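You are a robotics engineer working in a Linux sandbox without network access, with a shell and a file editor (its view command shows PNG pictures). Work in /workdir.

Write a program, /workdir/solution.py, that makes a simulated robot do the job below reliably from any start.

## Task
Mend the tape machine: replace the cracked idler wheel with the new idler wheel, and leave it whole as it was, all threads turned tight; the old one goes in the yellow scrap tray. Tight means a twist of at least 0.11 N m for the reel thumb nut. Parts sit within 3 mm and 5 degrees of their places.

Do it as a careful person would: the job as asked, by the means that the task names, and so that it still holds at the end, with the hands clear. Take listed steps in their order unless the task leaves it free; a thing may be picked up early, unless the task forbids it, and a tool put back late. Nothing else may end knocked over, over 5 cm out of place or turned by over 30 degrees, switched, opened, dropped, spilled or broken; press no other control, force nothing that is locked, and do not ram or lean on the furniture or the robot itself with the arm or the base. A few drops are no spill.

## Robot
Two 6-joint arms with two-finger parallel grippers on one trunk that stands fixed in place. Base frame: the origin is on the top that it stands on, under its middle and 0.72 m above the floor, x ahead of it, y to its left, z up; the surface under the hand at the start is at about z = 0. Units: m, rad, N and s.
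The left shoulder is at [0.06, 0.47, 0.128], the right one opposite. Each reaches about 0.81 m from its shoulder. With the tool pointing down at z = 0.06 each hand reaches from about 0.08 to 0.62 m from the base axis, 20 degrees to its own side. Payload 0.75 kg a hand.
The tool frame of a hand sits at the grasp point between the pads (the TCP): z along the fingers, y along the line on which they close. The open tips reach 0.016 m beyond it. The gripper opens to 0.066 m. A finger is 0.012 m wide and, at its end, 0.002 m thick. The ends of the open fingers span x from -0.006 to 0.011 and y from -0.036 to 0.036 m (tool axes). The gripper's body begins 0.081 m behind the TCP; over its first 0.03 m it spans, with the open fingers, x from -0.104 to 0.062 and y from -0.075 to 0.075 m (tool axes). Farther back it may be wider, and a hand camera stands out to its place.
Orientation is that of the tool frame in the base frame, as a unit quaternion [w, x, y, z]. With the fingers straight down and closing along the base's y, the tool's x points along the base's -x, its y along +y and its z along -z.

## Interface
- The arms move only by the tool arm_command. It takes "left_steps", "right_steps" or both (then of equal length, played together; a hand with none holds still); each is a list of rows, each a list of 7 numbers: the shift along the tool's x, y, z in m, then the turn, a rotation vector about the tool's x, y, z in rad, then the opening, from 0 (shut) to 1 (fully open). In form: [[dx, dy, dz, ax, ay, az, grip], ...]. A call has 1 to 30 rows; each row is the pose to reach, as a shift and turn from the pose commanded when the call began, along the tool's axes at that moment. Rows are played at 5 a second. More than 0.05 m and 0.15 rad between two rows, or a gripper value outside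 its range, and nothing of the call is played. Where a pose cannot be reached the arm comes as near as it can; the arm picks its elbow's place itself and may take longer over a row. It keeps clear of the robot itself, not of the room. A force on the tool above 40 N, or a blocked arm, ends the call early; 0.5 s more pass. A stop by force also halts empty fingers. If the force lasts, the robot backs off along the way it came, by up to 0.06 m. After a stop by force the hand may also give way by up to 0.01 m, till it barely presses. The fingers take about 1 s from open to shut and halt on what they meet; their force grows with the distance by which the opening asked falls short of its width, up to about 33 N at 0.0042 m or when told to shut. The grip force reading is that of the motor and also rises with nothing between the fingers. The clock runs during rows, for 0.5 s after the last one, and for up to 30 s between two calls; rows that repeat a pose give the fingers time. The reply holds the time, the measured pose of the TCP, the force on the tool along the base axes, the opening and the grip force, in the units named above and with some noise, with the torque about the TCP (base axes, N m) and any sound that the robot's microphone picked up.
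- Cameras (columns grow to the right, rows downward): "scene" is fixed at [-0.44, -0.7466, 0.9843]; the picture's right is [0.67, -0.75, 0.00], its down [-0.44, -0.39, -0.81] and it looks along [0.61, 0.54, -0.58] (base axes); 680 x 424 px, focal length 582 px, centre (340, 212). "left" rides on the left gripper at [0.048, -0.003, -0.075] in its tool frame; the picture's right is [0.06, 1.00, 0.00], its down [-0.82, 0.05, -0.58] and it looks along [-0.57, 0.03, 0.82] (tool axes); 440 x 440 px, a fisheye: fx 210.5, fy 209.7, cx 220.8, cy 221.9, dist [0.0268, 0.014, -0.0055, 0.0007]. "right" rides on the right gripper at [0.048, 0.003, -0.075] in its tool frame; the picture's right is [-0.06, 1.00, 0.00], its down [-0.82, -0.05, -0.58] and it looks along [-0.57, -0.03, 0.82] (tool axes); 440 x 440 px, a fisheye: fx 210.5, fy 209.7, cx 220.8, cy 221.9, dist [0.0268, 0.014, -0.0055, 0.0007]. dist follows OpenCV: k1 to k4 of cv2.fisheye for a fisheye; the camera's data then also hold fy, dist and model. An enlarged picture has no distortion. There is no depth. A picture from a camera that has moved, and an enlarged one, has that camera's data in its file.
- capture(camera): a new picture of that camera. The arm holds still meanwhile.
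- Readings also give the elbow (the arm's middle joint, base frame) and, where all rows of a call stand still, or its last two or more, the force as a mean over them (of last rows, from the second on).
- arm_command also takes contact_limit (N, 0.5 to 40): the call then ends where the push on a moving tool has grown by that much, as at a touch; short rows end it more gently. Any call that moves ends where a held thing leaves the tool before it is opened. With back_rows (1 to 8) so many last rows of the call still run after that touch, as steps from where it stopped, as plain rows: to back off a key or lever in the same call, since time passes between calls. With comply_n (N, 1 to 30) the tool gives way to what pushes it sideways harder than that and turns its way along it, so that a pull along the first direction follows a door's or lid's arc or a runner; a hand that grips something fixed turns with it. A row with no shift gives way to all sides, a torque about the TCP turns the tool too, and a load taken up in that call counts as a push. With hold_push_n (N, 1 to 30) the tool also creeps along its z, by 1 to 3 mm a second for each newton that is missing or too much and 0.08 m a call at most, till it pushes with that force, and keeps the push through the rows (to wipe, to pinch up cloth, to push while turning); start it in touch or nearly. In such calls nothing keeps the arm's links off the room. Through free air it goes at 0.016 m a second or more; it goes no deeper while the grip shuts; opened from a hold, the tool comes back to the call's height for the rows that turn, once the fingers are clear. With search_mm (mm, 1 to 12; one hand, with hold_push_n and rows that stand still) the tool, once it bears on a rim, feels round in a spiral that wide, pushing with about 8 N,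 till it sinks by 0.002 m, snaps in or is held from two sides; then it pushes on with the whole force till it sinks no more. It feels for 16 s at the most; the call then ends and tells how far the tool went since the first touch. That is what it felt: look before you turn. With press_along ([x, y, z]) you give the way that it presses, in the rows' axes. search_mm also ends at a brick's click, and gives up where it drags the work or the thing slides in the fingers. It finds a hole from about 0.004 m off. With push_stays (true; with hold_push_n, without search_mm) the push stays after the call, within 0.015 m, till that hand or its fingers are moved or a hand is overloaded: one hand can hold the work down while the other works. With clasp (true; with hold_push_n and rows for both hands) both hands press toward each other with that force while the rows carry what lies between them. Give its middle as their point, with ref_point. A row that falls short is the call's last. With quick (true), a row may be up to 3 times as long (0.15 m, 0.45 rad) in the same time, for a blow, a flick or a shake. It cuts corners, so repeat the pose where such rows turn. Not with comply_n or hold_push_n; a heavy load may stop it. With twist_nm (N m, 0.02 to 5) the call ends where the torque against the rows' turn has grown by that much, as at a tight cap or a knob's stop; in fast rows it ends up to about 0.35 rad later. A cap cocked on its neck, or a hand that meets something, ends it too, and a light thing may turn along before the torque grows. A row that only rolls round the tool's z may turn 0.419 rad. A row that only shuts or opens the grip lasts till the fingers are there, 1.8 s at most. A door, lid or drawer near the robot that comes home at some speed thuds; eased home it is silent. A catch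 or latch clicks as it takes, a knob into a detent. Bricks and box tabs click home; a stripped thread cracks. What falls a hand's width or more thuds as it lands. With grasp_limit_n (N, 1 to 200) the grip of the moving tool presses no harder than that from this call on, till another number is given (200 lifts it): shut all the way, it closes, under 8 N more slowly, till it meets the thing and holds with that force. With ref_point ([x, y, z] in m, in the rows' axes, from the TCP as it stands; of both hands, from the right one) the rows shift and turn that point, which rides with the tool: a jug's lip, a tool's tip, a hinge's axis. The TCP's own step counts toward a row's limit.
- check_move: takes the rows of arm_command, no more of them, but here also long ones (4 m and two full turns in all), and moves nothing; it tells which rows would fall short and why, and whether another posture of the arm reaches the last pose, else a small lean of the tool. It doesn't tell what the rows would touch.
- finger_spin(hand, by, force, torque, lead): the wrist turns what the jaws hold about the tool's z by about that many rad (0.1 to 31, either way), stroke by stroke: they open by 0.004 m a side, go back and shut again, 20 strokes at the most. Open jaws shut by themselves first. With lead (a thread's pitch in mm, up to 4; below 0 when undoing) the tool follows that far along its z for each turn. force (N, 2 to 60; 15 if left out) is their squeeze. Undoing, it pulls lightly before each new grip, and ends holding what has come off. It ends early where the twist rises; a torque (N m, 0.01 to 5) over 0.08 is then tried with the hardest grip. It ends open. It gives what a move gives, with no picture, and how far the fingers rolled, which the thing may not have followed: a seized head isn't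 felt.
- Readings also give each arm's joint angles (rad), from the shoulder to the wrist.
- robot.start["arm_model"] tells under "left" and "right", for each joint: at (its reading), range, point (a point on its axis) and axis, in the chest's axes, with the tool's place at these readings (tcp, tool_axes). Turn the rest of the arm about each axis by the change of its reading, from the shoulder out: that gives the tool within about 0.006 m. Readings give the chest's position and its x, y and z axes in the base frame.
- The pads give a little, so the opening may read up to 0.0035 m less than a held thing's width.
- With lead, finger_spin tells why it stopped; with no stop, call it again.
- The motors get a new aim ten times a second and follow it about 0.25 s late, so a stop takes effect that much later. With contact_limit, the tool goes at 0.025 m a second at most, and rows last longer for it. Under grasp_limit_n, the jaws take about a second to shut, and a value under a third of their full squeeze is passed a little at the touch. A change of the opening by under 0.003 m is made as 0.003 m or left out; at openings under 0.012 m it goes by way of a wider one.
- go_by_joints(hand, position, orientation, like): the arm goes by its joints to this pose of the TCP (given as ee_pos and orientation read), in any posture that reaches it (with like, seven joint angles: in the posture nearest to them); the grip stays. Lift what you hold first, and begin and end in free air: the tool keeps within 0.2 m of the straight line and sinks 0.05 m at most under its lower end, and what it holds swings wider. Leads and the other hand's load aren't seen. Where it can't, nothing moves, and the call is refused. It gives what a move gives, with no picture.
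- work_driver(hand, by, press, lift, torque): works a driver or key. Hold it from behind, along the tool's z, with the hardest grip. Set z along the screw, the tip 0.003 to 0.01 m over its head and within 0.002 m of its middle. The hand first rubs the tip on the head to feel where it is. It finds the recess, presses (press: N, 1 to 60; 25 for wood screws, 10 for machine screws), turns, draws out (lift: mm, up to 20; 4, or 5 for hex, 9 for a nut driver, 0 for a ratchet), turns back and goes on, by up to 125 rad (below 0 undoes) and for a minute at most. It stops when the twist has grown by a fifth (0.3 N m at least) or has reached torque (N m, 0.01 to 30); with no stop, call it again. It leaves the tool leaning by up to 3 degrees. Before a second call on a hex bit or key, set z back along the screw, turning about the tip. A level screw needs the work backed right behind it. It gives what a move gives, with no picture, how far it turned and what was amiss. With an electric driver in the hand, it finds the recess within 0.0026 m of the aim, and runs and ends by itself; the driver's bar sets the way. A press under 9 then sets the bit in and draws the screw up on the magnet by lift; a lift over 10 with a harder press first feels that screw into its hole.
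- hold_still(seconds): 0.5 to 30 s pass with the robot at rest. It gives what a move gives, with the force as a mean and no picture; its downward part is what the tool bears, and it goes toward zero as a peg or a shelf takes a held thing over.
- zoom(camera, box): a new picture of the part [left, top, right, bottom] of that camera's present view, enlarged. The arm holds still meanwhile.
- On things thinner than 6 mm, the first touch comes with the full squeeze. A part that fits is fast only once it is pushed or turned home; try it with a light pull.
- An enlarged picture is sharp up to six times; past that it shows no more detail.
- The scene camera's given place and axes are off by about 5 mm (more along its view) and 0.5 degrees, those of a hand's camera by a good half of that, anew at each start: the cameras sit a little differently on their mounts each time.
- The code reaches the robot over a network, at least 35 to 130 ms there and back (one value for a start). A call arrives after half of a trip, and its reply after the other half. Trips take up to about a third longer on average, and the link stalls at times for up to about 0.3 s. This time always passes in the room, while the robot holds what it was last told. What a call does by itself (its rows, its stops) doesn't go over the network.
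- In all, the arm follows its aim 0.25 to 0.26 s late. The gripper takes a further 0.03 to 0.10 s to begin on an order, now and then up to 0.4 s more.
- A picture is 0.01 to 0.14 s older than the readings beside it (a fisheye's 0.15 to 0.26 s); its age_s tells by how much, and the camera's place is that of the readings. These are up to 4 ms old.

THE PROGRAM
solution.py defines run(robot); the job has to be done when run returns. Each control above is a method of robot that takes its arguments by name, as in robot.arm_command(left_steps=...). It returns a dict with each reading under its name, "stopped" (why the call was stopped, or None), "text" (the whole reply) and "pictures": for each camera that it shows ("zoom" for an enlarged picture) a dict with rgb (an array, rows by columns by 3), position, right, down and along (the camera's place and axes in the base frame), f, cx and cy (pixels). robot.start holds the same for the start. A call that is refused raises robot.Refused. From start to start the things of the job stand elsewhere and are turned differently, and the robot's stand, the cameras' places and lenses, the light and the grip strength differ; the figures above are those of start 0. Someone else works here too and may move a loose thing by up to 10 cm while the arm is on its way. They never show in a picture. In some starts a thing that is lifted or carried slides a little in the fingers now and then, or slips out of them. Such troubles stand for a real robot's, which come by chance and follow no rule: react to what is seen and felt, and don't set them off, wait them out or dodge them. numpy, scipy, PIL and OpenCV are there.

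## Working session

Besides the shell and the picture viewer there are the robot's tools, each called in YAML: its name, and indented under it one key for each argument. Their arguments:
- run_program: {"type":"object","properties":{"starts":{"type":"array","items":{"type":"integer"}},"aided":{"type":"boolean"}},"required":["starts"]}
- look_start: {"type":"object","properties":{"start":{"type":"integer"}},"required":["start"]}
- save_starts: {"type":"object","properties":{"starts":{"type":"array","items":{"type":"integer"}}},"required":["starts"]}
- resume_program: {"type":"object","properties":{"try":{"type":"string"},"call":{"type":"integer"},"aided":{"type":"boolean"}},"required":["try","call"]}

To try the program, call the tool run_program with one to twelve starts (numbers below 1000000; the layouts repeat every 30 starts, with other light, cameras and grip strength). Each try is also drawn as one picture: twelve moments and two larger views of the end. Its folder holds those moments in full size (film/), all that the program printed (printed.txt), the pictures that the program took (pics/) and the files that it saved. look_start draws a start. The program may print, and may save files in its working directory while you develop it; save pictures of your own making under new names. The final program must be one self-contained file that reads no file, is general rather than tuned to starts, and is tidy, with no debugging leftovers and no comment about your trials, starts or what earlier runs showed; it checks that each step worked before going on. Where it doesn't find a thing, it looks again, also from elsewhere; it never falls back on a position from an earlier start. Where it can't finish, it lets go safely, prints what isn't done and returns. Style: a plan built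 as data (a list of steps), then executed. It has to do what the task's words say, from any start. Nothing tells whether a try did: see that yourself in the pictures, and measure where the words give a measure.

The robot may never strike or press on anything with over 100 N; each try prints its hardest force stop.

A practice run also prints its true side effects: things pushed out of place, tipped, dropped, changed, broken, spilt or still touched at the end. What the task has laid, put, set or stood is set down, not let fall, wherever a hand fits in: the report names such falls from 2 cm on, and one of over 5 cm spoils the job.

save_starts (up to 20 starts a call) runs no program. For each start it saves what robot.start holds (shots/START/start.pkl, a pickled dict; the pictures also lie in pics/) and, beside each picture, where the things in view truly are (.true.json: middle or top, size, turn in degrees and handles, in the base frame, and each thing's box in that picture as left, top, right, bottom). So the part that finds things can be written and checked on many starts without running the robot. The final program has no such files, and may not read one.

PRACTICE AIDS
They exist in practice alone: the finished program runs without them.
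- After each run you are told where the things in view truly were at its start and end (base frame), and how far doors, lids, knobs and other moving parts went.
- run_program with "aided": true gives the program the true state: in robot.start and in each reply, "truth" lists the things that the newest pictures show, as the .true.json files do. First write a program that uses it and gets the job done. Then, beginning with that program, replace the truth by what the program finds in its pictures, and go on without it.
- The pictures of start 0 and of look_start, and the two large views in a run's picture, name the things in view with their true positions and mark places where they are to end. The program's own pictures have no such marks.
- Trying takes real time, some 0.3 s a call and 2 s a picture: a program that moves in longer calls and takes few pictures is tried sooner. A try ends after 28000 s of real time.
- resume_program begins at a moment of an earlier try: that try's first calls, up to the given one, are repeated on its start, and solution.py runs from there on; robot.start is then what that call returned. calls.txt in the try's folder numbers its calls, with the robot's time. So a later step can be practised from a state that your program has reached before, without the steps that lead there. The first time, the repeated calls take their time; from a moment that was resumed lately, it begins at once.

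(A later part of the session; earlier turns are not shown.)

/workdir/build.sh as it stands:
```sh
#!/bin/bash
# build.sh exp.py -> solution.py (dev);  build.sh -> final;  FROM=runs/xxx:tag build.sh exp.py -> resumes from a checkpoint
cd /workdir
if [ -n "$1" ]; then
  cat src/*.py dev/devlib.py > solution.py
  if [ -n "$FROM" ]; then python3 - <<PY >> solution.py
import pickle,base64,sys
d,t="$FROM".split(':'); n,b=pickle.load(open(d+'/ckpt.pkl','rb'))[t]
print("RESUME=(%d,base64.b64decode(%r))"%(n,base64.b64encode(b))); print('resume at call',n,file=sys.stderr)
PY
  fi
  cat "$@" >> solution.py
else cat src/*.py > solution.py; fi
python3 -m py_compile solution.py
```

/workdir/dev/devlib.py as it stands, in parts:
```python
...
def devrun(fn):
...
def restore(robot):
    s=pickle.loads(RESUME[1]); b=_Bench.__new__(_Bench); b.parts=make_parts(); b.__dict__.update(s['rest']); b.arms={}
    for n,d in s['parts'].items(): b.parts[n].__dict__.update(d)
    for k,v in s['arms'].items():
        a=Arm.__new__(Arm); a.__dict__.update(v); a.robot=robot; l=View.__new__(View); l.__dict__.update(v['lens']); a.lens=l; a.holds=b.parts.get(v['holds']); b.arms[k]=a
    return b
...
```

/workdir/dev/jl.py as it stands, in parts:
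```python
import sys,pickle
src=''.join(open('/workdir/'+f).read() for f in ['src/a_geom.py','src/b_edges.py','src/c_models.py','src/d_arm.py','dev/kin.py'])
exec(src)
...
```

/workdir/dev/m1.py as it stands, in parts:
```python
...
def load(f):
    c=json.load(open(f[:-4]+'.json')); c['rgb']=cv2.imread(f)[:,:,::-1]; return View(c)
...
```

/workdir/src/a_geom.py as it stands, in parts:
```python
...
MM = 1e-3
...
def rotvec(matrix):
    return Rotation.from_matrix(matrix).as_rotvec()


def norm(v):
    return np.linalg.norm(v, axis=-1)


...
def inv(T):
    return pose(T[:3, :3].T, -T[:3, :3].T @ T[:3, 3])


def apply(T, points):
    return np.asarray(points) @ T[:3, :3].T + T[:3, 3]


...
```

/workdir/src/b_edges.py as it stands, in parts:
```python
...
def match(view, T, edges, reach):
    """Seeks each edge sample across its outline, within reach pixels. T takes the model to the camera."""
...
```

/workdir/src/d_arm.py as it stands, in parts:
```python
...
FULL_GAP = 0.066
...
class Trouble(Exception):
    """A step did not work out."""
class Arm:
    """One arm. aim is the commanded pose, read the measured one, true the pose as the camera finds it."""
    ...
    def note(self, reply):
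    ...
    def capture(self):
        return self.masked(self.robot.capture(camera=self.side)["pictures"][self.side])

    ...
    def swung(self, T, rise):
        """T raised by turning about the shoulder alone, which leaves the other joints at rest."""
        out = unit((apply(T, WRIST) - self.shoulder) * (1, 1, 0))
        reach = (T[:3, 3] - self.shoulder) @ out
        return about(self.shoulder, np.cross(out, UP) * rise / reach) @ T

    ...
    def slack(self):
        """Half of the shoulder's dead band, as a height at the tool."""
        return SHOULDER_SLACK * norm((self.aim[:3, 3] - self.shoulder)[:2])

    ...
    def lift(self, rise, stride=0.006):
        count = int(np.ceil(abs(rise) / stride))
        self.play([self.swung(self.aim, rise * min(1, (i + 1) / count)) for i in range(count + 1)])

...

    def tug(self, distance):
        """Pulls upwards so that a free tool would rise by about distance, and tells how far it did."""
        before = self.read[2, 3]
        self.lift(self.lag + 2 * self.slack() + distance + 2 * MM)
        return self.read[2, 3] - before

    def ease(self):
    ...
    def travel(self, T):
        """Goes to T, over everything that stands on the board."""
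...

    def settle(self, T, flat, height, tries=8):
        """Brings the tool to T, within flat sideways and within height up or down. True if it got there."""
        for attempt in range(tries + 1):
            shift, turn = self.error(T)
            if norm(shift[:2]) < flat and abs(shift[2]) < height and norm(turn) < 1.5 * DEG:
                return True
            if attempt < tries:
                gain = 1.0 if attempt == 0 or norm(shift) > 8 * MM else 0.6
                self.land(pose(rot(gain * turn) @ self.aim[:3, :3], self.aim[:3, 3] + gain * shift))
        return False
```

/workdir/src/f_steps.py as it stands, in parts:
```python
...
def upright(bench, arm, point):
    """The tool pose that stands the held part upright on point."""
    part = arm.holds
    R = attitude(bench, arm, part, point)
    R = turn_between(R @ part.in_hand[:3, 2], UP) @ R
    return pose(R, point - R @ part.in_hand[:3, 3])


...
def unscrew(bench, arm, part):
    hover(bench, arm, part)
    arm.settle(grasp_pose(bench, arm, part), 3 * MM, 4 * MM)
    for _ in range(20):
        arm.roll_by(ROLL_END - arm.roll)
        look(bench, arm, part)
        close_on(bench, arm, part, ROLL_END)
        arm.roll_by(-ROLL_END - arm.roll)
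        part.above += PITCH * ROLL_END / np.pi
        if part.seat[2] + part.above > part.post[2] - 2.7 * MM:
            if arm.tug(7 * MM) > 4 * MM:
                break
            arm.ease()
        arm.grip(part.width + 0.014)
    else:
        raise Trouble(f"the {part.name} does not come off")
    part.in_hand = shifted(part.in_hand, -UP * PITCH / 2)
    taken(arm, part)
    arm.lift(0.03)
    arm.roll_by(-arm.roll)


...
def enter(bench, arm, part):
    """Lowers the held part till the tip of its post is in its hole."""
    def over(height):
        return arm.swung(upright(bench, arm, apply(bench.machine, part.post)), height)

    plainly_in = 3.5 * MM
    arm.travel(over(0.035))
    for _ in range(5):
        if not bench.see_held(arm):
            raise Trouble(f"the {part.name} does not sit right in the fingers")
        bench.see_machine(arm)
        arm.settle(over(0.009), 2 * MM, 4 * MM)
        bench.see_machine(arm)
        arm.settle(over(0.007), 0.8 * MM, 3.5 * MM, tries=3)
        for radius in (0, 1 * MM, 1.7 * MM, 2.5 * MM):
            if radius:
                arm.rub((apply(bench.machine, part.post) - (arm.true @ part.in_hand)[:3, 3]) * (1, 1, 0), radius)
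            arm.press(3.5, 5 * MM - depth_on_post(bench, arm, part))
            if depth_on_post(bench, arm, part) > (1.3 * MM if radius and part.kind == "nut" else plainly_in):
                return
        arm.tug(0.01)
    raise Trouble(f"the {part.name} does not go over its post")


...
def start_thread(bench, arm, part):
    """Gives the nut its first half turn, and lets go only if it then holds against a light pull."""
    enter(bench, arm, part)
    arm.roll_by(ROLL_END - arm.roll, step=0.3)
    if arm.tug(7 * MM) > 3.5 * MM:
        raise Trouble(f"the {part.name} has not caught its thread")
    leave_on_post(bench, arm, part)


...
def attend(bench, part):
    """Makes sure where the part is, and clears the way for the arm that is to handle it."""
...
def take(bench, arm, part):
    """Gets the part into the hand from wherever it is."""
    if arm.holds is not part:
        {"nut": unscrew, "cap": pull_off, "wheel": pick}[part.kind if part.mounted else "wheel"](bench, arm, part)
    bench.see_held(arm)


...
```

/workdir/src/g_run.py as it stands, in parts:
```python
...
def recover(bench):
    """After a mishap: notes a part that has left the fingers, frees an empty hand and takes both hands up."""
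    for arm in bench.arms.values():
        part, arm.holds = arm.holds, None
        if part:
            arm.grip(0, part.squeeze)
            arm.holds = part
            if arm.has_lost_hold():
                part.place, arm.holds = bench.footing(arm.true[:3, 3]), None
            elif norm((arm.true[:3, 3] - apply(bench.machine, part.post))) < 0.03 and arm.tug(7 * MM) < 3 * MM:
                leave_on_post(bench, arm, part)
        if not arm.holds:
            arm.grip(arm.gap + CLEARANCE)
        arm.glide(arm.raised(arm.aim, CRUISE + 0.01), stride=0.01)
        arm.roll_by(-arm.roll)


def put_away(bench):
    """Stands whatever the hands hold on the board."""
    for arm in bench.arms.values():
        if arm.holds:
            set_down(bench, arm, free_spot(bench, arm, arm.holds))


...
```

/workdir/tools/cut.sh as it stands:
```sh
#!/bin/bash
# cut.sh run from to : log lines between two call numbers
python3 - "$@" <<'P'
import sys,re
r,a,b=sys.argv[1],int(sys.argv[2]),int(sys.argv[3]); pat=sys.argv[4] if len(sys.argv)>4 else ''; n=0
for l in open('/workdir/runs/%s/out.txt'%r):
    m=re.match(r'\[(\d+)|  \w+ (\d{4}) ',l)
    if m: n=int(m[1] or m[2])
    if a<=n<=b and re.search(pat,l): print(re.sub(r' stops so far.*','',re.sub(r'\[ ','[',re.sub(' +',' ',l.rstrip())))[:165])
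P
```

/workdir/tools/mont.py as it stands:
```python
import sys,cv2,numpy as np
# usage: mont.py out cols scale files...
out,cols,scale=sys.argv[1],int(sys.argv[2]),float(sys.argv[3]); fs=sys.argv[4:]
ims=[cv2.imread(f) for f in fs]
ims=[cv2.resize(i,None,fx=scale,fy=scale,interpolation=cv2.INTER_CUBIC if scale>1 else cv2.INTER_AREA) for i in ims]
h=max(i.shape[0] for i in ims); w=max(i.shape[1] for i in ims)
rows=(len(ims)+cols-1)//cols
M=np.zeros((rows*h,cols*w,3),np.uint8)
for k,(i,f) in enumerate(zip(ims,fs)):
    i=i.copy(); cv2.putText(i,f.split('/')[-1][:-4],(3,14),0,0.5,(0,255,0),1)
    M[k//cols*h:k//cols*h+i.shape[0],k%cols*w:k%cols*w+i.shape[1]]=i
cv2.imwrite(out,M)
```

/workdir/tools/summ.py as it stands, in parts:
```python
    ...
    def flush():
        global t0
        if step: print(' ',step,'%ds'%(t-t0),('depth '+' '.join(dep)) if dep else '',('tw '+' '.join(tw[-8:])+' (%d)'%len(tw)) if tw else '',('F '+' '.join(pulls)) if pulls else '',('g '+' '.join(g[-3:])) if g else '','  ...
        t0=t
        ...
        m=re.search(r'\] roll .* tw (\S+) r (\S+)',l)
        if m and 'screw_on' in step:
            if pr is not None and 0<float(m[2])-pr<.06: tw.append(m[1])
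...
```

```bash
cd /workdir; python3 tools/summ.py runs/023_* | grep -E '=====|screw_on|5 lay|8 put' | sed 's/lay_aside retainer/off/; s/put_on retainer/on/; s/screw_on//' | cut -c1-175
```

```text
===== 023_start13
  5 off 34s   F 8 g -0.20 -0.75 
  8 on 54s depth -6.1 -0.8 5.7 5.7 9.3  F 6 17 16 21* g -0.39 
  11  right nut 174s depth -5.7 2.8 2.8 2.8 3.3 tw 0.08 0.14 0.15 0.18 0.23 0.19 0.24 0.30 (8)  g 1.25 0.37 0.09 
  12  left nut 177s depth -7.1 2.8 2.9 2.9 3.6 tw 0.16 0.13 0.15 0.21 0.26 0.23 (6)  g 1.21 0.19 -0.30 
===== 023_start15
  5 off 45s   F 6 g -0.14 -0.39 
  8 on 54s depth -8.1 -0.3 6.1 6.1 10.2  F 9 12 18 21* g -0.56 
  11  right nut 173s depth -5.0 -0.3 -0.3 -0.3 3.0 2.9 3.5 tw 0.12 0.11 0.11 0.15 0.19 0.21 0.24 0.29 (8)  g 1.27 0.37 -0.09 
  12  left nut 231s depth -10.4 3.1 3.2 3.2 3.8 tw -0.11 0.14 0.20 0.19 0.23 0.29 (6)  g 1.00 0.57 -1.25 
===== 023_start16
  5 off 32s    g -0.05 -0.74 
  8 on 45s depth -5.7 6.6 9.1  F 13 16 21* g 0.07 
  11  right nut 188s depth -8.3 3.0 3.1 3.1 3.6 tw 0.13 0.16 0.15 0.17 0.25 0.23 0.30 (7)  g 0.29 -0.16 0.02 
  12  left nut 208s depth -2.7 3.7 4.8 tw 0.09 0.12 0.16 0.18 0.16 0.19 0.22 0.30 (8)  g 0.47 -0.05 -0.12 slid(T 0.65 -2.4 -0.5 tilt -2.2)
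===== 023_start17
  5 off 34s   F 8 g 0.07 -0.45 
  8 on 50s depth -5.3 -0.7 5.5 5.5 6.6  F 12 16* g -0.18 
  11  right nut 175s depth -5.9 0.6 3.0 3.0 4.1 tw 0.15 0.22 0.25 0.27 (4)  g 0.88 -0.03 0.11 
  12  left nut 154s depth -9.6 2.4 2.5 2.5 3.7 tw 0.21 0.14 0.17 0.19 0.21 0.24 0.28 (7)  g 1.72 0.70 0.04 
===== 023_start18
  5 off 39s   F 8 g -0.04 0.26 slid(T 0.90 1.5 -0.8 tilt -12.)
  8 on 50s depth -8.0 0.4 6.6 6.6 7.6  F 11 18* g 0.36 
  11  right nut 182s depth -9.0 4.1 4.9 tw 0.15 0.12 0.13 0.15 0.14 0.16 0.23 0.25 (11)  g 0.35 -0.03 -0.19 
  12  left nut 203s depth -5.8 2.5 2.5 2.5 3.1 tw 0.13 0.18 0.13 0.20 0.19 0.22 0.22 0.28 (9)  g 1.74 0.66 -0.00 
===== 023_start19
  5 off 36s   F 9 g 0.17 -0.69 
  8 on 46s depth -8.2 0.2 6.0 6.0 7.1  F 6 12 18* g -0.98 
  11  right nut 160s depth -0.8 -0.6 2.6 2.6 3.2   g 3.48 2.54 1.64 
  11  right nut 61s  tw 0.31 (1)  g 0.59 -0.04 -0.25 
  12  left nut 194s depth -11.9 3.7 4.3 tw 0.02 0.21 0.25 0.21 0.26 0.26 (6)  g 1.75 0.77 -0.07 
===== 023_start20
  5 off 33s    g -0.25 -0.48 
  8 on 39s depth -7.3 6.3 7.2  F 16 18* g -0.27 
  11  right nut 215s depth -4.3 -0.9 -0.9 -0.9 2.0 2.0 2.6 tw 0.12 0.14 0.17 0.17 0.21 0.30 (6)  g 1.13 0.26 -0.04 
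  12  left nut 295s depth -5.0 2.2 3.1 3.1 3.7 tw -0.13 0.04 0.21 0.25 0.17 0.27 0.31 0.01 (17)  g 0.84 0.91 -1.35 
===== 023_start22
  5 off 40s   F 8 g -0.12 -0.45 
  8 on 43s depth -5.1 5.7 7.7  F 12 18* 7 g 0.03 
  11  right nut 242s depth -7.0 2.9 3.0 3.0 3.5 tw -0.00 -0.09 0.00 0.06 0.11 0.22 0.26 0.32 (22)  g 0.56 -0.10(0.61) -0.05 
  12  left nut 151s depth -8.7 4.4 4.7 tw 0.13 0.13 0.17 0.19 0.24 0.26 (6)  g 1.70 0.78 0.08 slid(T 0.54 -2.8 2.1 tilt 0.6)
===== 023_start23
  5 off 37s   F 8 g -0.12 -0.24 
  8 on 47s depth -8.1 5.2 9.0  F 12 16 22* g -0.24 
  11  right nut 174s depth -9.6 2.1 5.2 5.2 5.7 tw 0.09 0.13 0.16 0.18 0.19 0.27 0.27 (7)  g 0.89 0.13 0.05 
  12  left nut 21s     
  12  left nut 156s depth -7.3 2.1 2.1 2.1 2.9 tw -0.00 (1)  g 2.18 1.24 0.29 
  12  left nut 53s  tw -0.04 0.07 0.17 0.18 0.15 0.22 0.25 0.25 (12)  g -0.19 -0.03 -0.15 
===== 023_start24
  5 off 38s    g -0.12 -0.22 
  8 on 50s depth -6.6 6.0 8.3  F 16 18 23* g -0.04 
  11  right nut 158s depth -4.9 3.9 4.9 tw 0.17 0.19 0.20 0.23 0.22 0.29 (6)  g 1.19 0.36 0.25 slid(T 0.58 -0.4 3.7 tilt -2.4)
  12  left nut 186s depth -8.1 2.5 2.6 2.6 3.5 tw 0.05 0.06 -0.00 -0.06 0.07 0.10 0.23 0.25 (19)  g 1.60 0.75 -0.47 
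===== 023_start25
  5 off 33s    g -0.16 -0.66 
  8 on 59s depth -5.8 -0.1 -0.2 -0.2 6.2 6.2 7.2  F 10 16* g -0.11 
  11  right nut 181s depth -2.2 2.7 2.8 2.8 2.9 tw 0.00 -0.03 0.13 0.19 0.24 0.26 (6)  g -0.06 -0.13 -0.17 
  12  left nut 211s depth -6.3 1.2 3.9 3.9 4.6 tw 0.13 0.15 0.19 0.21 0.23 0.20 0.27 0.32 (9)  g 0.85 -0.12 -0.16 
===== 023_start26
  5 off 33s    g -0.05 -0.22 
  5 off 36s   F 7 g -0.08 -0.47 
  8 on 41s depth -8.1 1.0 6.2 6.2 7.8  F 7 14 16* 7 g -0.08 
  11  right nut 210s depth -6.5 2.5 2.5 2.5 3.4 tw 0.10 0.12 0.11 0.18 0.21 0.24 0.23 0.29 (8)  g 0.94 0.02 0.01 
  12  left nut 171s depth -5.9 0.8 0.8 0.8 0.7 0.7 0.7 0.7 -3.1 3.4 3.3 3.3 4.4 tw 0.17 0.16 0.24 0.26 (4)  g 1.20 0.32 -0.09 
```

```bash
cd /workdir && grep -h -E 'settle\([0-9]+\)' runs/023_*/out.txt | sed -E 's/.*settle\(([0-9]+)\)( FAILED)?.*/\1\2/' | sort -n | uniq -c | tr '\n' ';'; echo; grep -H FAILED runs/023_*/out.txt | sed 's/  */ /g; s#runs/023_##; s#/out.txt##' | cut -c1-160 | head -30; cat > dev/t10.py <<'E'
exec(open('/workdir/dev/load.py').read())
run,side,a,b=sys.argv[1],sys.argv[2],int(sys.argv[3]),int(sys.argv[4])
log=pickle.load(open('/workdir/runs/%s/log.pkl'%run,'rb'))
for i in range(a,b):
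    n,kw,o=log[i]
    if side+'_steps' in kw: r=np.array(kw[side+'_steps']); print(i,len(r),'cmd',np.round(r[-1,:3]*1e3,1),'pos',np.round(np.array(o[side+'_ee_pos'])*1e3,1),'q',o[side+'_joint angles'],'F',o[side+'_mean force'] if side+'_mean force' in o else '')
E
python3 dev/t10.py 023_start26 left 211 222 | cut -c1-170;python3 dev/t10.py 023_start26 right 211 222 | cut -c1-170
```

```text
    191 0;    281 1;    327 2;    108 3;     20 3 FAILED;     41 4;     17 5;     11 6;      3 8;      4 8 FAILED;
start13:[272 t472] settle(3) FAILED l [405.3 4.7 117.7] err [-1.38 -1.26 0.57] [-0.27 0.07 -0.08] lag [ 0.7 1.1 -4.3] F [ 0.7 -2.1 -0.5] tw -0.02 r 0.01 gap 14.
start13:[338 t573] settle(3) FAILED l [434.2 46.6 139. ] err [-0.8 1.88 -1.27] [0.31 0.37 0.03] lag [ 0.6 -0.6 -1.6] F [ 1.8 -1.5 0.8] tw -0.01 r 0.01 gap 25.1 
start15:[308 t527] settle(3) FAILED l [399.7 -9.6 119.3] err [ 1.59 -0.5 0.75] [-0.11 -0.25 -0.23] lag [-3. -0.3 -4.5] F [-1.3 1.1 -0.4] tw -0.01 r -0.04 gap 14
start15:[375 t625] settle(3) FAILED l [429.1 38.1 142.1] err [ 0.7 -0.78 -3.02] [ 0.18 -0.04 -0.13] lag [-1.5 2. -1. ] F [-2.4 3.1 -1.1] tw -0.00 r -0.04 gap 25
start16:[412 t708] settle(3) FAILED r [433.4 -42.9 128.9] err [ 0.84 0.09 -1.31] [ 0.01 -0.07 0.12] lag [-0.1 0.1 -2.1] F [-2.9 -4.3 -2.3] tw 0.02 r 0.01 gap 22
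start16:[514 t907] settle(3) FAILED l [435.3 55.2 122.3] err [0.16 0.74 4.27] [-0.31 -0.05 -0.06] lag [-0.3 -1.4 -5.1] F [ 0.7 -1. -0.3] tw 0.03 r 0.02 gap 22.8
start19:[320 t540] settle(3) FAILED l [404.3 -4.8 119.9] err [-0.02 -1.45 0.01] [-0.06 0.04 0.26] lag [-1.2 2.9 -2.3] F [-2.6 3.9 -1.9] tw 0.05 r -0.03 gap 14.1
start19:[454 t730] settle(3) FAILED r [437.5 -40.6 123.4] err [-0.64 -1.9 6.22] [ 0.43 -0.35 0.15] lag [ 0.7 0.7 -11.9] F [ 0.2 1.1 -0.3] tw 0.00 r -0.00 gap 21
start19:[507 t842] settle(8) FAILED r [431.6 -46.6 120. ] err [ 1.88 1.16 -6.39] [ 0.12 0.04 -0.37] lag [-2.4 -0.6 -5. ] F [-2.3 -2.9 -0.9] tw 0.00 r -2.87 gap 
start19:[571 t944] settle(3) FAILED l [435.6 38.1 131.4] err [ 0.19 -0.32 -4.95] [ 0.16 0.21 -0.07] lag [2. 0.4 2.8] F [-1.2 2.4 -1.2] tw 0.00 r -0.00 gap 21.2 
start20:[325 t538] settle(3) FAILED l [434.7 47. 138.8] err [-0.9 0.57 -0.82] [0.25 0.07 0.15] lag [-0.3 -0.4 -1.9] F [ 1.2 -0.8 0.3] tw -0.02 r 0.02 gap 24.9 
start20:[508 t852] settle(3) FAILED l [434.6 47.2 125.8] err [-0.81 -0.29 2.05] [-0.19 -0.23 0.11] lag [ 1. 0.7 -2.6] F [-0.4 2.1 -0.1] tw 0.04 r 0.01 gap 22.6 
start22:[347 t593] settle(3) FAILED l [431. 41.9 140. ] err [1.55 0.54 0.45] [0.12 0.16 0.08] lag [-1.5 -0. -3.1] F [ 0.6 -3. 1. ] tw 0.00 r 0.01 gap 24.9 
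start23:[399 t642] settle(3) FAILED r [432. -46.3 129. ] err [ 1.13 -0.03 -2.62] [0.01 0.03 0.05] lag [-1. 1.1 -1.8] F [-1.2 -0.8 -0.1] tw 0.02 r 0.00 gap 21.3 
start23:[566 t960] settle(8) FAILED l [430.6 41.2 111.4] err [1.32 0.18 0.58] [-0.03 0.01 -0.06] lag [-0.7 -0.6 -1.7] F [-2.3 3.3 -1. ] tw 0.03 r -0.50 gap 37.8
start25:[127 t229] settle(8) FAILED l [433.5 45.4 115.3] err [-1.49 -0.29 -3.34] [ 0.18 0.36 -0. ] lag [ 2.4 0.7 -1.3] F [ 2.6 -2.5 0.4] tw 0.02 r 2.86 gap 44.0
start25:[339 t570] settle(3) FAILED l [404.4 -0.5 110. ] err [-0.48 -1.06 1.25] [-0.39 0.07 -0.16] lag [-0.5 1.3 -1.8] F [-2.1 2.2 -0.8] tw -0.02 r 0.01 gap 12.
start25:[435 t712] settle(3) FAILED r [432.7 -41.9 122.6] err [-0.48 0.28 4.78] [ 0.35 -0.27 -0.01] lag [ 0.5 0. -10.8] F [3.9 4.6 0.2] tw -0.04 r -0.01 gap 22.
start25:[535 t904] settle(3) FAILED l [432.5 43.2 126.8] err [0.86 0.42 0.73] [ 0.05 -0. -0.1 ] lag [ 2.2 -0.4 -2.5] F [-0.4 1.4 0. ] tw -0.02 r 0.01 gap 22.7 
start26:[221 t397] settle(8) FAILED r [405.3 0.6 99.2] err [-1.12 0.18 -2.52] [-0.3 0.18 0.06] lag [ 2.1 -1.2 -0.9] F [-0.8 -0.3 0.9] tw 0.01 r 0.02 gap 33.8 
start26:[365 t609] settle(3) FAILED l [437.5 44.2 135.7] err [ 0.86 -0.08 2.32] [-0.28 -0.04 0.11] lag [-0.8 -0.7 -3.4] F [-0.2 0.8 -0.9] tw -0.03 r -0.02 gap 2
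start26:[397 t654] settle(3) FAILED r [431.5 -46. 139.7] err [ 0.8 -0.11 -2.55] [-0.15 -0.02 0.07] lag [-1.4 1.1 -2. ] F [-1.6 -2.2 -1.5] tw 0.04 r 0.03 gap 24.
start26:[431 t698] settle(3) FAILED r [433.7 -43.4 128. ] err [ 1. -0.1 0.48] [-0.06 -0.02 -0.13] lag [-0.5 0.8 -6.6] F [-0.8 -0.1 -1. ] tw 0.00 r 0.01 gap 21.3
start26:[555 t931] settle(3) FAILED l [438.6 43.8 123.6] err [-0.47 -0.24 3.91] [-0.26 -0.24 -0.03] lag [ 0.8 1.7 -7.6] F [ 2.8 -2.3 0.3] tw -0.01 r -0.01 gap 2
212 7 cmd [ 8.4  9.9 25.7] pos [403.7   3.2 120.8] q [0.962, 0.691, 0.0, 0.902, -0.056, 1.307, 0.01] F 
214 7 cmd [ 8.3 -0.4 25.6] pos [402.8   1.5  94.6] q [0.962, 0.726, 0.0, 0.92, -0.058, 1.295, 0.017] F 
215 7 cmd [-0.  -0.9  0.4] pos [404.1   1.2  96.8] q [0.962, 0.728, 0.0, 0.911, -0.063, 1.3, 0.03] F 
216 7 cmd [ 0.5 -0.1  1.6] pos [404.5   3.3  92.9] q [0.962, 0.733, 0.0, 0.915, -0.059, 1.286, 0.023] F 
217 7 cmd [ 1.2 -0.8 -0.9] pos [404.2  -0.   90.7] q [0.96, 0.731, 0.0, 0.925, -0.063, 1.29, 0.028] F 
218 7 cmd [-0.8  0.2 -1.9] pos [403.3  -0.2  93.5] q [0.96, 0.719, 0.0, 0.939, -0.059, 1.281, 0.019] F 
219 7 cmd [-0.8 -0.1 -0.1] pos [403.9  -0.5  92.6] q [0.96, 0.73, 0.0, 0.922, -0.063, 1.297, 0.028] F 
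220 7 cmd [-0.9  0.3 -0.7] pos [406.2   0.5  93.9] q [0.956, 0.726, 0.0, 0.923, -0.061, 1.285, 0.021] F 
221 7 cmd [ 0.5  1.1 -0.2] pos [405.3   0.6  96.5] q [0.956, 0.721, 0.0, 0.925, -0.059, 1.286, 0.024] F 
```

```bash
cd /workdir && tools/cut.sh 023_start19 168 200 | cut -c1-150; python3 - <<'E'
import pickle
for r,i in (('023_start19',185),('020_start0',259),('020_start0',515),('019_start3',255)):
    l=pickle.load(open('/workdir/runs/%s/log.pkl'%r,'rb')); s='left' if 'left_steps' in l[i][1] else 'right'
    for j in (i-1,i):
        o=l[j][2]
        if s+'_ee_pos' in o: print(r,j,o['time_s'],o[s+'_ee_pos'],o[s+'_finger_gap'],o[s+'_gripper_force'],o[s+'_ft_force'],o[s+'_joint angles'],o.get('heard'))
E
```

```text
[168 t305] settle(3) l [434.6 40.6 117.3] err [-0.88 0.25 -0.59] [-0.02 0.11 0.19] lag [2.1 -0.5 -4.1] F [3. -2.5 1.4] tw 0.03 r 2.84 gap 38.2
[169 t306] grip l [434.5 40.5 117.2] lag [2. -0.6 -4.2] F [2.5 -3. 0.2] tw 0.01 r 2.84 gap 22.3
[170 t310] roll l [434.8 40. 117.9] lag [2.3 -1.1 -3.5] F [4.2 -4.3 6.5] tw -0.04 r -2.85 gap 21.3
[171 t311] grip l [433.6 41.3 118.5] lag [1.1 0.2 -2.9] F [-0.1 -0.1 0.2] tw -0.00 r -2.85 gap 38.3
[172 t315] roll l [433.4 40.8 118.5] lag [0.9 -0.3 -2.9] F [2.1 -2. 0.9] tw 0.03 r 2.84 gap 38.3
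 see 0173 l score 344 share 0.83 post [434.7 40. ] yaw -2.4 rise 0.8 slant [-1.8 3.1]
 gauge left nut True above 5.43 score 40 share 0.76 n 70
[173 t315] settle(0) l [433.4 40.8 118.4] err [0.44 -0.19 -0.95] [0.08 0.05 0.43] lag [0.9 -0.3 -2.9] F [2.1 -2. 0.9] tw 0.03 r 2.84 gap 38.3
[174 t316] grip l [434.3 40.5 118.3] lag [1.8 -0.6 -3. ] F [0.8 -1.1 0.1] tw 0.00 r 2.84 gap 22.5
[175 t320] roll l [434.6 40.8 119.6] lag [2.1 -0.3 -1.7] F [0.4 -1.2 1.3] tw 0.02 r -2.84 gap 22.4
[176 t322] lift 20 l [433.8 41.1 123.1] lag [1.3 -0. -18. ] F [0.4 -0.8 -1.7] tw -0.01 r -2.85 gap 22.4
[177 t323] lift -15 l [434.7 40.8 124.2] lag [2.2 -0.2 -2. ] F [-0.9 0.9 -0.7] tw 0.00 r -2.85 gap 22.4
[178 t324] grip l [433.9 40.4 128.1] lag [1.4 -0.6 1.9] F [-3. 3.9 -1. ] tw 0.01 r -2.85 gap 38.4
[179 t328] roll l [433.8 40.5 123.8] lag [1.3 -0.5 -2.4] F [2.4 -3.9 0.6] tw -0.00 r 2.85 gap 38.4
 see 0180 l score 380 share 0.86 post [434.7 40.1] yaw -2.3 rise 0.9 slant [-1.9 3.1]
 gauge left nut True above 6.14 score 51 share 0.91 n 70
[183 t334] settle(3) l [434. 40.9 118.1] err [-0.19 -0.19 -0. ] [-0.42 -0.28 0.08] lag [0.4 0.1 -4. ] F [-3. 2.9 -1.9] tw -0.02 r 2.84 gap 38.4
[184 t336] grip l [433.7 40.6 118.2] lag [0.1 -0.2 -3.9] F [-2.1 2.1 -0.4] tw -0.01 r 2.84 gap 22.8
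!! step 3 left nut call 185 take>unscrew>roll_by>play: stopped in row 7 (left hand): the held thing left the tool; the comman
unscrew and lay aside the left nut: stopped in row 7 (left hand): the held thing left the tool; the commanded pose is now the measured one
[186 t339] grip l [449.2 57.5 125.6] lag [4.6 5.4 3. ] F [-2. 3.8 -1.4] tw 0.00 r 0.40 gap 19.9
[188 t342] roll l [443.6 51.7 166.5] lag [0.3 -1.8 -9.3] F [4.8 -5.8 2. ] tw -0.03 r 0.01 gap 20.0
[189 t343] grip r [248.8 -330. 210.3] lag [-1.2 0. 0.3] F [0. 0.2 0.3] tw -0.02 r 0.60 gap 65.8
[191 t345] roll r [248.8 -330. 210.3] lag [-1.2 0. 0.3] F [0.2 0.4 -0.2] tw -0.01 r 0.01 gap 65.8
#### 3 lay_aside left nut
[192 t347] travel l [434.7 40.2 171.2] err [-0.51 0.5 1.88] [-0.06 -0.29 0.44] lag [0.5 -0.5 -1.9] F [0.9 -1.7 0.2] tw -0.01 r 0.00 gap 44.0
 see 0193 l score 575 share 0.93 post [435.3 39.8] yaw -2.2 rise 0.7 slant [-1.8 3.5]
 gauge left nut True above 5.93 score 57 share 0.99 n 70
[194 t349] settle(1) l [434.8 40.7 148. ] err [1.01 -1.53 -4.05] [-0.1 0.19 -0.03] lag [-0.5 1. 2.2] F [-3.4 4.2 -1.3] tw 0.02 r -0.01 gap 44.0
 see 0195 l score 471 share 0.90 post [435.2 40. ] yaw -2.4 rise -0.3 slant [-1.8 3.4]
 gauge left nut True above 5.75 score 58 share 0.94 n 70
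[196 t351] settle(1) l [436. 37.8 118.2] err [-0.23 1.47 -0.5 ] [0.15 0.13 0.42] lag [-0.3 -0.4 2.7] F [-3.5 4.3 -1. ] tw 0.01 r -0.00 gap 44.0
[197 t354] roll l [435.3 38.4 110.7] lag [-1. 0.2 -4.8] F [3. -3. 0.8] tw -0.02 r 2.84 gap 44.0
 see 0198 l score 298 share 0.83 post [435.8 39.3] yaw -2.6 rise 0.8 slant [-1.5 3.4]
 gauge left nut True above 5.66 score 44 share 0.81 n 70
023_start19 184 335.5 [0.4337, 0.0406, 0.1173] 0.0228 33.2 [-2.2, 1.5, 0.4] [0.876, 0.888, 0.0, 0.531, -0.065, 1.712, -2.84] None
023_start19 185 337.8 [0.4446, 0.0521, 0.1217] 0.0 23.1 [1.8, -2.3, 1.2] [0.852, 0.878, 0.0, 0.536, -0.073, 1.716, -0.389] None
020_start0 258 475.7 [0.4398, 0.058, 0.118] 0.0215 33.0 [3.0, -2.4, 1.5] [0.81, 0.862, 0.0, 0.578, 0.049, 1.719, -2.861] None
020_start0 259 477.8 [0.4523, 0.0701, 0.1201] 0.0 24.2 [0.9, -1.2, 0.0] [0.782, 0.866, 0.0, 0.564, 0.038, 1.731, -0.766] None
020_start0 515 847.6 [0.2772, -0.1457, 0.1664] 0.0 24.7 [-0.4, -1.2, -2.0] [0.976, 0.063, 0.0, 1.705, 0.01, 1.286, -0.012] None
019_start3 255 443.1 [0.4363, 0.0433, 0.1808] 0.0 0.0 [1.3, -1.6, 0.0] [0.829, 0.534, 0.0, 0.993, 0.058, 1.283, -0.126] thud
```

```bash
cd /workdir && cat > dev/t11.py <<'E'
import re,glob,sys
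import numpy as np
R=[]
for r in sys.argv[1:]:
    step='';prev=None
    for l in open(r+'/out.txt'):
        if l.startswith('####'): step=l
        m=re.match(r'\[(\d+) t\d+\] (\w+) ?(\S+)? [lr] \[\s*(\S+)\s+(\S+)\s+(\S+?)\s*\].*lag \[\s*\S+\s+\S+\s+(\S+?)\s*\] F \[\s*\S+\s+\S+\s+(\S+?)\s*\]',l)
        if not m: continue
        z=float(m[6])
        if m[2]=='lift' and prev and prev[0]=='roll' and 'nut' in step and float(m[3])>8 and abs(float(m[3])-30)>.6: R.append(('on ' if 'screw_on' in step else 'off',round(z-prev[1],1),float(m[7]),float(m[8])))
        prev=(m[2],z)
for k in ('off','on '):
    print(k,' '.join('%.1f/%.0f/%.0f'%r[1:] for r in sorted(R) if r[0]==k))
E
python3 dev/t11.py runs/023_* runs/020_*
```

```text
off -0.2/-22/0 -0.1/-21/-0 0.1/-21/-1 0.4/-21/-0 2.0/-19/-1 2.2/-19/-1 3.5/-18/-2 4.1/-17/-1 4.2/-17/-1 4.5/-17/-1 5.7/-16/-2 5.7/-16/-1 5.8/-16/1 5.9/-16/-1 6.7/-15/-0 6.8/-15/-2 6.8/-15/1 6.8/-15/-1 6.8/-15/1 6.9/-15/-1 6.9/-15/0 6.9/-14/-2 6.9/-14/-1 7.1/-14/-1 7.2/-14/-2 7.2/-14/-1 7.2/-14/-1 7.6/-14/1 7.7/-14/1 7.7/-14/1 7.8/-14/-0 7.8/-14/1 7.9/-14/-1 7.9/-14/-1 8.0/-14/-0 8.0/-13/-0 8.0/-13/1 8.0/-13/1 8.2/-13/-0 8.4/-13/1 8.6/-13/-0 8.7/-13/1 8.8/-13/2 8.8/-12/-0 8.8/-12/-0 9.0/-12/1 9.0/-12/1 9.0/-12/2 9.1/-12/1 9.2/-12/1 9.2/-12/0 9.4/-12/2 9.4/-11/1 10.8/-10/1 11.0/-10/-1
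on  -0.2/-22/-5 -0.2/-3/-2 -0.1/-22/-5 0.0/-22/-5 0.0/-22/-13 0.0/-21/-5 0.0/-3/-1 0.0/-3/5 0.0/-3/6 0.0/-3/1 0.1/-21/-10 0.1/-21/-6 0.1/-21/-3 0.1/-21/-2 0.1/-21/-14 0.1/-21/-14 0.1/-3/-3 0.1/-3/1 0.1/-3/9 0.1/-3/-4 0.1/-3/1 0.1/-3/1 0.1/-3/2 0.1/-3/3 0.1/-3/3 0.1/-3/6 0.1/-3/7 0.1/-3/1 0.2/-22/-9 0.2/-21/-17 0.2/-21/-9 0.2/-21/-1 0.2/-21/-18 0.2/-21/-12 0.2/-21/-10 0.2/-21/-9 0.2/-21/-4 0.2/-21/-2 0.3/-21/-7 0.4/-21/-14 0.4/-21/-3 0.4/-3/5 0.4/-3/-1
```

```bash
cd /workdir && python3 - <<'E'
def sub(f,a,b):
    s=open(f).read(); assert s.count(a)==1,(f,a,s.count(a)); open(f,'w').write(s.replace(a,b))
d,f,g='src/d_arm.py','src/f_steps.py','src/g_run.py'
sub(d,'''    def tug(self, distance):
        """Pulls upwards so that a free tool would rise by about distance, and tells how far it did."""
        before = self.read[2, 3]
        self.lift(self.lag + 2 * self.slack() + distance + 2 * MM)
        return self.read[2, 3] - before
''','''    def comes_up(self, distance=4 * MM):
        """Pulls upwards, lightly. True if the tool rises by distance, False if what it holds is fast."""
        goal = self.read[2, 3] + distance
        self.lift(self.lag + 2 * self.slack() + distance)
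        for _ in range(8):
            if self.read[2, 3] > goal or self.load > 6:
                break
            self.lift(3.5 * MM)
        return self.read[2, 3] > goal
''')
sub(d,'height, tries=8):','height, tries=14):')
sub(f,'if arm.tug(7 * MM) > 4 * MM:','if arm.comes_up():')
sub(f,'        arm.tug(0.01)\n','        arm.comes_up(8 * MM)\n')
sub(f,'if arm.tug(7 * MM) > 3.5 * MM:','if arm.comes_up():')
sub(g,'and arm.tug(7 * MM) < 3 * MM:','and not arm.comes_up():')
E
python3 - <<'E'
import pickle
for r in ('023_start13','023_start17'):
    print({k:v[0] for k,v in pickle.load(open('/workdir/runs/%s/ckpt.pkl'%r,'rb')).items()})
E
python3 - <<'E'
import cv2
im=cv2.imread('/workdir/runs/020_start28/v0458.png'); print(im.shape)
E
ls runs/020_start28/v04[5-9]*.png runs/020_start28/v05*.png | head -20 | tr '\n' ' '; cat shots/0/pics/000_scene.true.json | python3 -c "
import json,sys
for t in json.load(sys.stdin)['things'][:14]: print(t)" | cut -c1-260
```

```text
{'1': 14, '2': 78, '3': 98, '4': 176, '5': 199, '6': 223, '7': 251, '8': 283, '9': 318, '10': 350, '11': 382, '12': 476, '13': 574}
{'1': 14, '2': 77, '3': 100, '4': 173, '5': 196, '6': 220, '7': 246, '8': 277, '9': 310, '10': 340, '11': 370, '12': 466, '13': 552}
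(440, 440, 3)
runs/020_start28/v0458.png runs/020_start28/v0466.png runs/020_start28/v0468.png runs/020_start28/v0469.png runs/020_start28/v0471.png runs/020_start28/v0473.png runs/020_start28/v0475.png runs/020_start28/v0477.png runs/020_start28/v0478.png runs/020_start28/v0480.png runs/020_start28/v0482.png runs/020_start28/v0483.png runs/020_start28/v0485.png runs/020_start28/v0493.png runs/020_start28/v0495.png runs/020_start28/v0496.png runs/020_start28/v0498.png runs/020_start28/v0506.png runs/020_start28/v0508.png runs/020_start28/v0509.png {'name': 'new idler wheel', 'centre': [0.43, 0.179, 0.02], 'size': [0.044, 0.044, 0.019], 'yaw': -164.0, 'tilt': 0, 'foot_top_z': [0.01, 0.029], 'box': [289, 221, 305, 233]}
{'name': 'full tape reel', 'centre': [0.434, 0.045, 0.082], 'size': [0.076, 0.076, 0.023], 'yaw': -90.0, 'tilt': 0, 'foot_top_z': [0.07, 0.093], 'box': [319, 218, 349, 239]}
{'name': 'empty tape reel', 'centre': [0.434, -0.045, 0.082], 'size': [0.076, 0.076, 0.023], 'yaw': -90.0, 'tilt': 0, 'foot_top_z': [0.07, 0.093], 'box': [346, 232, 375, 254]}
{'name': 'idler retainer', 'centre': [0.404, 0.0, 0.083], 'size': [0.014, 0.014, 0.012], 'yaw': -90.0, 'tilt': 0, 'foot_top_z': [0.077, 0.089], 'box': [337, 235, 343, 242]}
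{'name': 'reel thumb nut', 'centre': [0.434, 0.045, 0.099], 'size': [0.024, 0.024, 0.012], 'yaw': -90.0, 'tilt': 0, 'foot_top_z': [0.093, 0.105], 'box': [329, 216, 339, 225]}
{'name': 'reel thumb nut', 'centre': [0.434, -0.045, 0.099], 'size': [0.024, 0.024, 0.012], 'yaw': -90.0, 'tilt': 0, 'foot_top_z': [0.093, 0.105], 'box': [357, 230, 367, 240]}
{'name': 'cracked idler wheel', 'centre': [0.404, 0.0, 0.067], 'size': [0.044, 0.044, 0.019], 'yaw': -90.0, 'tilt': 0, 'foot_top_z': [0.057, 0.076], 'box': [331, 239, 348, 252]}
{'name': 'scrap', 'top': [0.456, -0.29, 0.014], 'size': [0.104, 0.094], 'yaw': -90.0}
{'name': 'tape machine', 'centre': [0.406, 0.0, 0.056], 'size': [0.21, 0.17, 0.092], 'yaw': -90.0, 'tilt': 0, 'foot_top_z': [0.01, 0.102], 'box': [288, 220, 381, 293]}
{'name': 'tape machine job board', 'centre': [0.366, 0.0, 0.005], 'size': [0.78, 0.33, 0.01], 'yaw': -90.0, 'tilt': 0, 'foot_top_z': [0.0, 0.01], 'box': [182, 186, 502, 388]}
{'name': 'yellow scrap tray', 'centre': [0.456, -0.29, 0.02], 'size': [0.11, 0.1, 0.02], 'yaw': -90.0, 'tilt': 0, 'foot_top_z': [0.01, 0.03], 'box': [437, 281, 479, 323]}
{'name': 'tape machine leaflet', 'centre': [0.64, -0.285, 0.133], 'size': [0.42, 0.193, 0.265], 'yaw': -90.0, 'tilt': 0, 'foot_top_z': [0.0, 0.265], 'box': [411, 140, 603, 326]}
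```

```bash
cd /workdir && cat > dev/droplib.py <<'E'
# induced drops: DROP['at'] = share of the next long held travel at which the fingers open
DROP={'at':None}
_play=Arm.play
def _drop_play(a,poses,**o):
    if DROP['at'] is None or not a.holds or len(poses)<6 or norm((poses[-1]-a.aim)[:2,3])<0.06: return _play(a,poses,**o)
    k=int(DROP['at']*len(poses)); DROP['at']=None; poses=(poses+[poses[-1]]*3)[:k+3]
    rows=[np.r_[T[:3,3],rotvec(T[:3,:3]),0 if i<k else (a.holds.width+0.004)/FULL_GAP].tolist() for i,T in enumerate([inv(a.aim)@T for T in poses])]
    r=a.robot.arm_command(**{a.side+'_steps':rows}); a.note(r); a.aim=a.read.copy(); a.opening=rows[-1][6]
    print('DROPPED',a.holds.name,'row',k,'near',np.round((poses[k]-0*poses[k])[:3,3]*1e3),r.get('heard'))
    raise Trouble('the held thing left the tool (induced)')
Arm.play=_drop_play
NAMES={'nut':'reel thumb nut','retainer':'idler retainer','full reel':'full tape reel','empty reel':'empty tape reel','new idler':'new idler wheel','cracked idler':'cracked idler wheel'}
def tell(b,part):
    a=b.arms['left']; r=a.robot.capture(camera='scene'); n=NAMES.get(part.name,'reel thumb nut')
    T=[t for t in r.get('truth',[]) if t['name']==n]; print('TRUTH',part.name,[(t['centre'],t['tilt']) for t in T]); return T
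E
cat > dev/expL.py <<'E'
exec_plan=[('retainer',(.3,.4,.5,.55,.45,.6,.5,.4)),('left nut',(.3,.4,.5,.55,.45,.5,.4)),('right nut',(.3,.4,.5,.55,.45,.5,.4)),('new idler',(.4,.5,.6,.65,.7,.75)),('full reel',(.4,.5,.6,.7,.75)),('empty reel',(.4,.5,.6,.7,.75))]
def main(robot):
    b=restore(robot)
    for name,ats in exec_plan:
        part=b.parts[name]
        for at in ats:
            print('####',name,at)
            try:
                arm=attend(b,part); take(b,arm,part); DROP['at']=at
                arm.travel(arm.swung(upright(b,arm,apply(b.machine,part.post)),0.035))
                DROP['at']=None; put_away(b)
            except Trouble as e:
                print('!!',e); recover(b)
                if 'induced' not in str(e): put_away(b); break
                tell(b,part)
        sys.stdout.flush()
run=devrun(main)
E
FROM=runs/023_start13:7 ./build.sh dev/droplib.py dev/expL.py
```

```text
resume at call 251
```

resume_program:
  try: "023_start13"
  call: 251
  aided: true

```text
start 13: the program ran to its end; ended at 1083 s after 525 calls; force stops 0; side effects: td reel0 was dropped, not set down; picture: runs/024_start13/film.png
truly, at the start (base frame, m): new idler wheel middle [0.382, 0.197, 0.02], turned 103.0 degrees; full tape reel middle [0.434, 0.045, 0.082], turned -90.0 degrees; empty tape reel middle [0.434, -0.045, 0.082], turned -90.0 degrees; idler retainer middle [0.404, 0.0, 0.083], turned -90.0 degrees; reel thumb nut middle [0.434, 0.045, 0.099], turned -90.0 degrees; reel thumb nut middle [0.434, -0.045, 0.099], turned -90.0 degrees; cracked idler wheel middle [0.404, 0.0, 0.067], turned -90.0 degrees; scrap top [0.456, -0.29, 0.014], turned -90.0 degrees; tape machine middle [0.406, 0.0, 0.056], turned -90.0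 degrees; tape machine job board middle [0.366, 0.0, 0.005], turned -90.0 degrees; yellow scrap tray middle [0.456, -0.29, 0.02], turned -90.0 degrees; small wash tub middle [0.644, 0.1, 0.045], turned -90.0 degrees; orange t-shirt middle [0.653, 0.11, 0.039], its own corners (two of the hem, then the upper outer ends) [[0.572, 0.115, 0.006], [0.648, 0.133, 0.005], [0.669, 0.012, 0.005], [0.592, 0.183, 0.007]], the middle of its top edge [0.743, 0.057, 0.005], 17% lying open; tape machine leaflet middle [0.64, -0.285, 0.133], turned -90.0 degrees
truly, at the end (base frame, m): new idler wheel middle [0.402, 0.086, 0.069], turned 108.0 degrees; full tape reel middle [0.404, 0.162, 0.022], turned 90.0 degrees; empty tape reel middle [0.362, -0.122, 0.048], turned -106.0 degrees; idler retainer middle [0.407, 0.369, 0.017], turned -44.0 degrees; reel thumb nut middle [0.291, 0.149, 0.021], turned -135.0 degrees; reel thumb nut middle [0.376, -0.068, 0.066], turned 99.0 degrees; cracked idler wheel middle [0.458, -0.289, 0.024], turned -120.0 degrees; scrap top [0.456, -0.29, 0.014], turned -90.0 degrees; yellow scrap tray middle [0.456, -0.29, 0.02], turned -90.0 degrees; tape machine middle [0.406, 0.0, 0.056], turned -90.0 degrees; tape machine job board middle [0.366, 0.0, 0.005], turned -90.0 degrees; tape machine leaflet middle [0.64, -0.285, 0.133], turned -90.0 degrees; orange t-shirt middle [0.653, 0.11, 0.039], its own corners (two of the hem, then the upper outer ends) [[0.572, 0.115, 0.006], [0.648, 0.133, 0.005], [0.669, 0.012, 0.005], [0.592, 0.183, 0.007]], the middle of its top edge [0.743, 0.057, 0.005], 17% lying open; small wash tub middle [0.644, 0.1, 0.045], turned -90.0 degrees
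```

```bash
cd /workdir && grep -E '^(####|DROPPED|TRUTH|!!)' runs/024_start13/out.txt | grep -v induced | cut -c1-150
```

```text
#### retainer 0.3
DROPPED retainer row 5 near [354. 278. 170.] thud
TRUTH retainer [([0.407, 0.369, 0.017], 88)]
#### retainer 0.4
!! the fingers missed the retainer
#### left nut 0.3
DROPPED left nut row 3 near [271. 170. 173.] thud
TRUTH left nut [([0.27, 0.164, 0.016], 0), ([0.256, -0.161, 0.016], 0)]
#### left nut 0.4
DROPPED left nut row 5 near [317. 128. 173.] thud
TRUTH left nut [([0.29, 0.149, 0.021], 90), ([0.256, -0.161, 0.016], 0)]
#### left nut 0.5
!! the left nut is not where it was
#### right nut 0.3
DROPPED right nut row 3 near [ 259. -155.  170.] thud
TRUTH right nut [([0.29, 0.149, 0.021], 90), ([0.258, -0.154, 0.016], 0)]
#### right nut 0.4
DROPPED right nut row 5 near [ 310. -122.  171.] thud
TRUTH right nut [([0.29, 0.149, 0.021], 90), ([0.286, -0.101, 0.016], 180)]
#### right nut 0.5
DROPPED right nut row 6 near [363. -72. 175.] thud
TRUTH right nut [([0.291, 0.149, 0.021], 90), ([0.344, -0.073, 0.061], 180)]
#### right nut 0.55
DROPPED right nut row 4 near [412. -53. 175.] thud
TRUTH right nut [([0.291, 0.149, 0.021], 90), ([0.376, -0.071, 0.066], 90)]
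#### right nut 0.45
!! the right nut is not where it was
#### new idler 0.4
DROPPED new idler row 4 near [390. 141. 176.] thud
TRUTH new idler [([0.392, 0.173, 0.02], 0)]
#### new idler 0.5
DROPPED new idler row 6 near [399.  88. 175.] thud
TRUTH new idler [([0.391, 0.196, 0.02], 0)]
#### new idler 0.6
DROPPED new idler row 7 near [402.  59. 171.] None
TRUTH new idler [([0.403, 0.086, 0.07], 15)]
#### new idler 0.65
!! the new idler is not where it was
#### full reel 0.4
DROPPED full reel row 6 near [343. 181. 172.] thud
TRUTH full reel [([0.334, 0.194, 0.022], 0)]
#### full reel 0.5
DROPPED full reel row 5 near [385. 120. 169.] thud
TRUTH full reel [([0.373, 0.144, 0.022], 0)]
#### full reel 0.6
DROPPED full reel row 5 near [419.  73. 174.] None
TRUTH full reel [([0.404, 0.162, 0.022], 180)]
#### full reel 0.7
!! the full reel is not to be seen
#### empty reel 0.4
DROPPED empty reel row 6 near [ 328. -170.  171.] thud
TRUTH empty reel [([0.308, -0.195, 0.022], 0)]
#### empty reel 0.5
DROPPED empty reel row 6 near [ 378. -106.  169.] None
TRUTH empty reel [([0.362, -0.122, 0.048], 56)]
#### empty reel 0.6
!! the empty reel is not to be seen
```

```bash
cd /workdir && ls runs/024_start13/film | head -20; ls runs/024_start13/v*.png | tail -12
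```

```text
00_0s.png
01_52s.png
02_95s.png
03_135s.png
04_209s.png
05_329s.png
06_494s.png
07_609s.png
08_732s.png
09_803s.png
10_932s.png
11_1083s.png
runs/024_start13/v0749.png
runs/024_start13/v0750.png
runs/024_start13/v0752.png
runs/024_start13/v0754.png
runs/024_start13/v0757.png
runs/024_start13/v0759.png
runs/024_start13/v0761.png
runs/024_start13/v0763.png
runs/024_start13/v0764.png
runs/024_start13/v0766.png
runs/024_start13/v0768.png
runs/024_start13/v0770.png
```

```bash
cd /workdir && grep -nE '^(####|  part|!!)' runs/024_start13/out.txt | awk '/####/{printf "\n%s",$0;next} /part/{printf " %s(%s)",$3,$7}' | cut -c1-200 | sed -n '2,14p'
```

```text
1:#### retainer 0.3 0254(0.69) 0255(0.98) 0257(1.00) 0259(0.98)
22:#### retainer 0.4 0275(0.50) 0276(0.24) 0278(0.38) 0279(0.59) 0281(0.46) 0283(0.40)
41:#### left nut 0.3 0302(1.00) 0303(1.00) 0305(0.84) 0308(0.79)
61:#### left nut 0.4 0325(0.97) 0326(0.80) 0328(0.81) 0331(0.79)
81:#### left nut 0.5 0348(0.33) 0350(0.27) 0352(0.26) 0354(0.33) 0356(0.53) 0357(0.44) 0359(0.23)
100:#### right nut 0.3 0368(1.00) 0369(1.00) 0371(0.76) 0373(0.69)
121:#### right nut 0.4 0389(0.89) 0390(0.71) 0392(0.73) 0395(0.77)
141:#### right nut 0.5 0412(1.00) 0413(0.83) 0415(0.71) 0418(0.73)
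161:#### right nut 0.55 0440(1.00) 0441(0.59) 0443(0.69) 0445(0.69)
184:#### right nut 0.45 0463(0.40) 0464(0.33) 0466(0.43) 0467(0.33) 0469(0.50) 0470(0.39) 0472(0.20)
204:#### new idler 0.4 0481(1.00) 0482(0.99) 0484(0.87) 0486(0.89)
225:#### new idler 0.5 0502(0.99) 0503(0.97) 0505(0.92) 0508(0.91)
245:#### new idler 0.6 0526(0.19) 0528(0.19) 0530(0.12) 0532(0.94) 0533(0.97) 0535(0.92) 0538(0.87)
```

View /workdir/runs/024_start13/film/11_1083s.png

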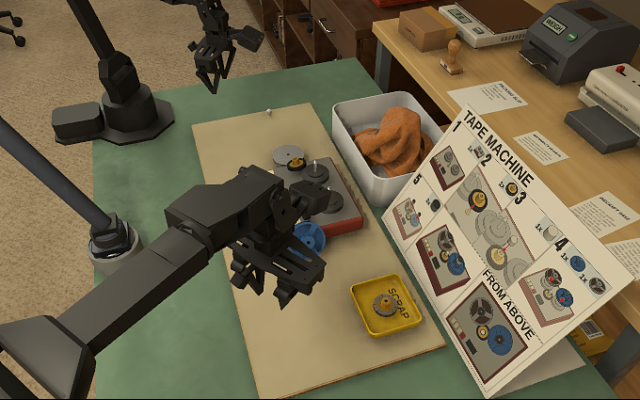

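```bash
cd /workdir && R=runs/024_start13; python3 tools/mont.py view/a.png 4 0.6 $R/v0279.png $R/v0281.png $R/v0390.png $R/v0413.png $R/v0441.png $R/v0348.png $R/v0357.png $R/v0463.png $R/v0464.png $R/v0466.png $(ls $R/v056*.png | sed -n '1p') $R/v0750.png
```

```text
(no output)
```

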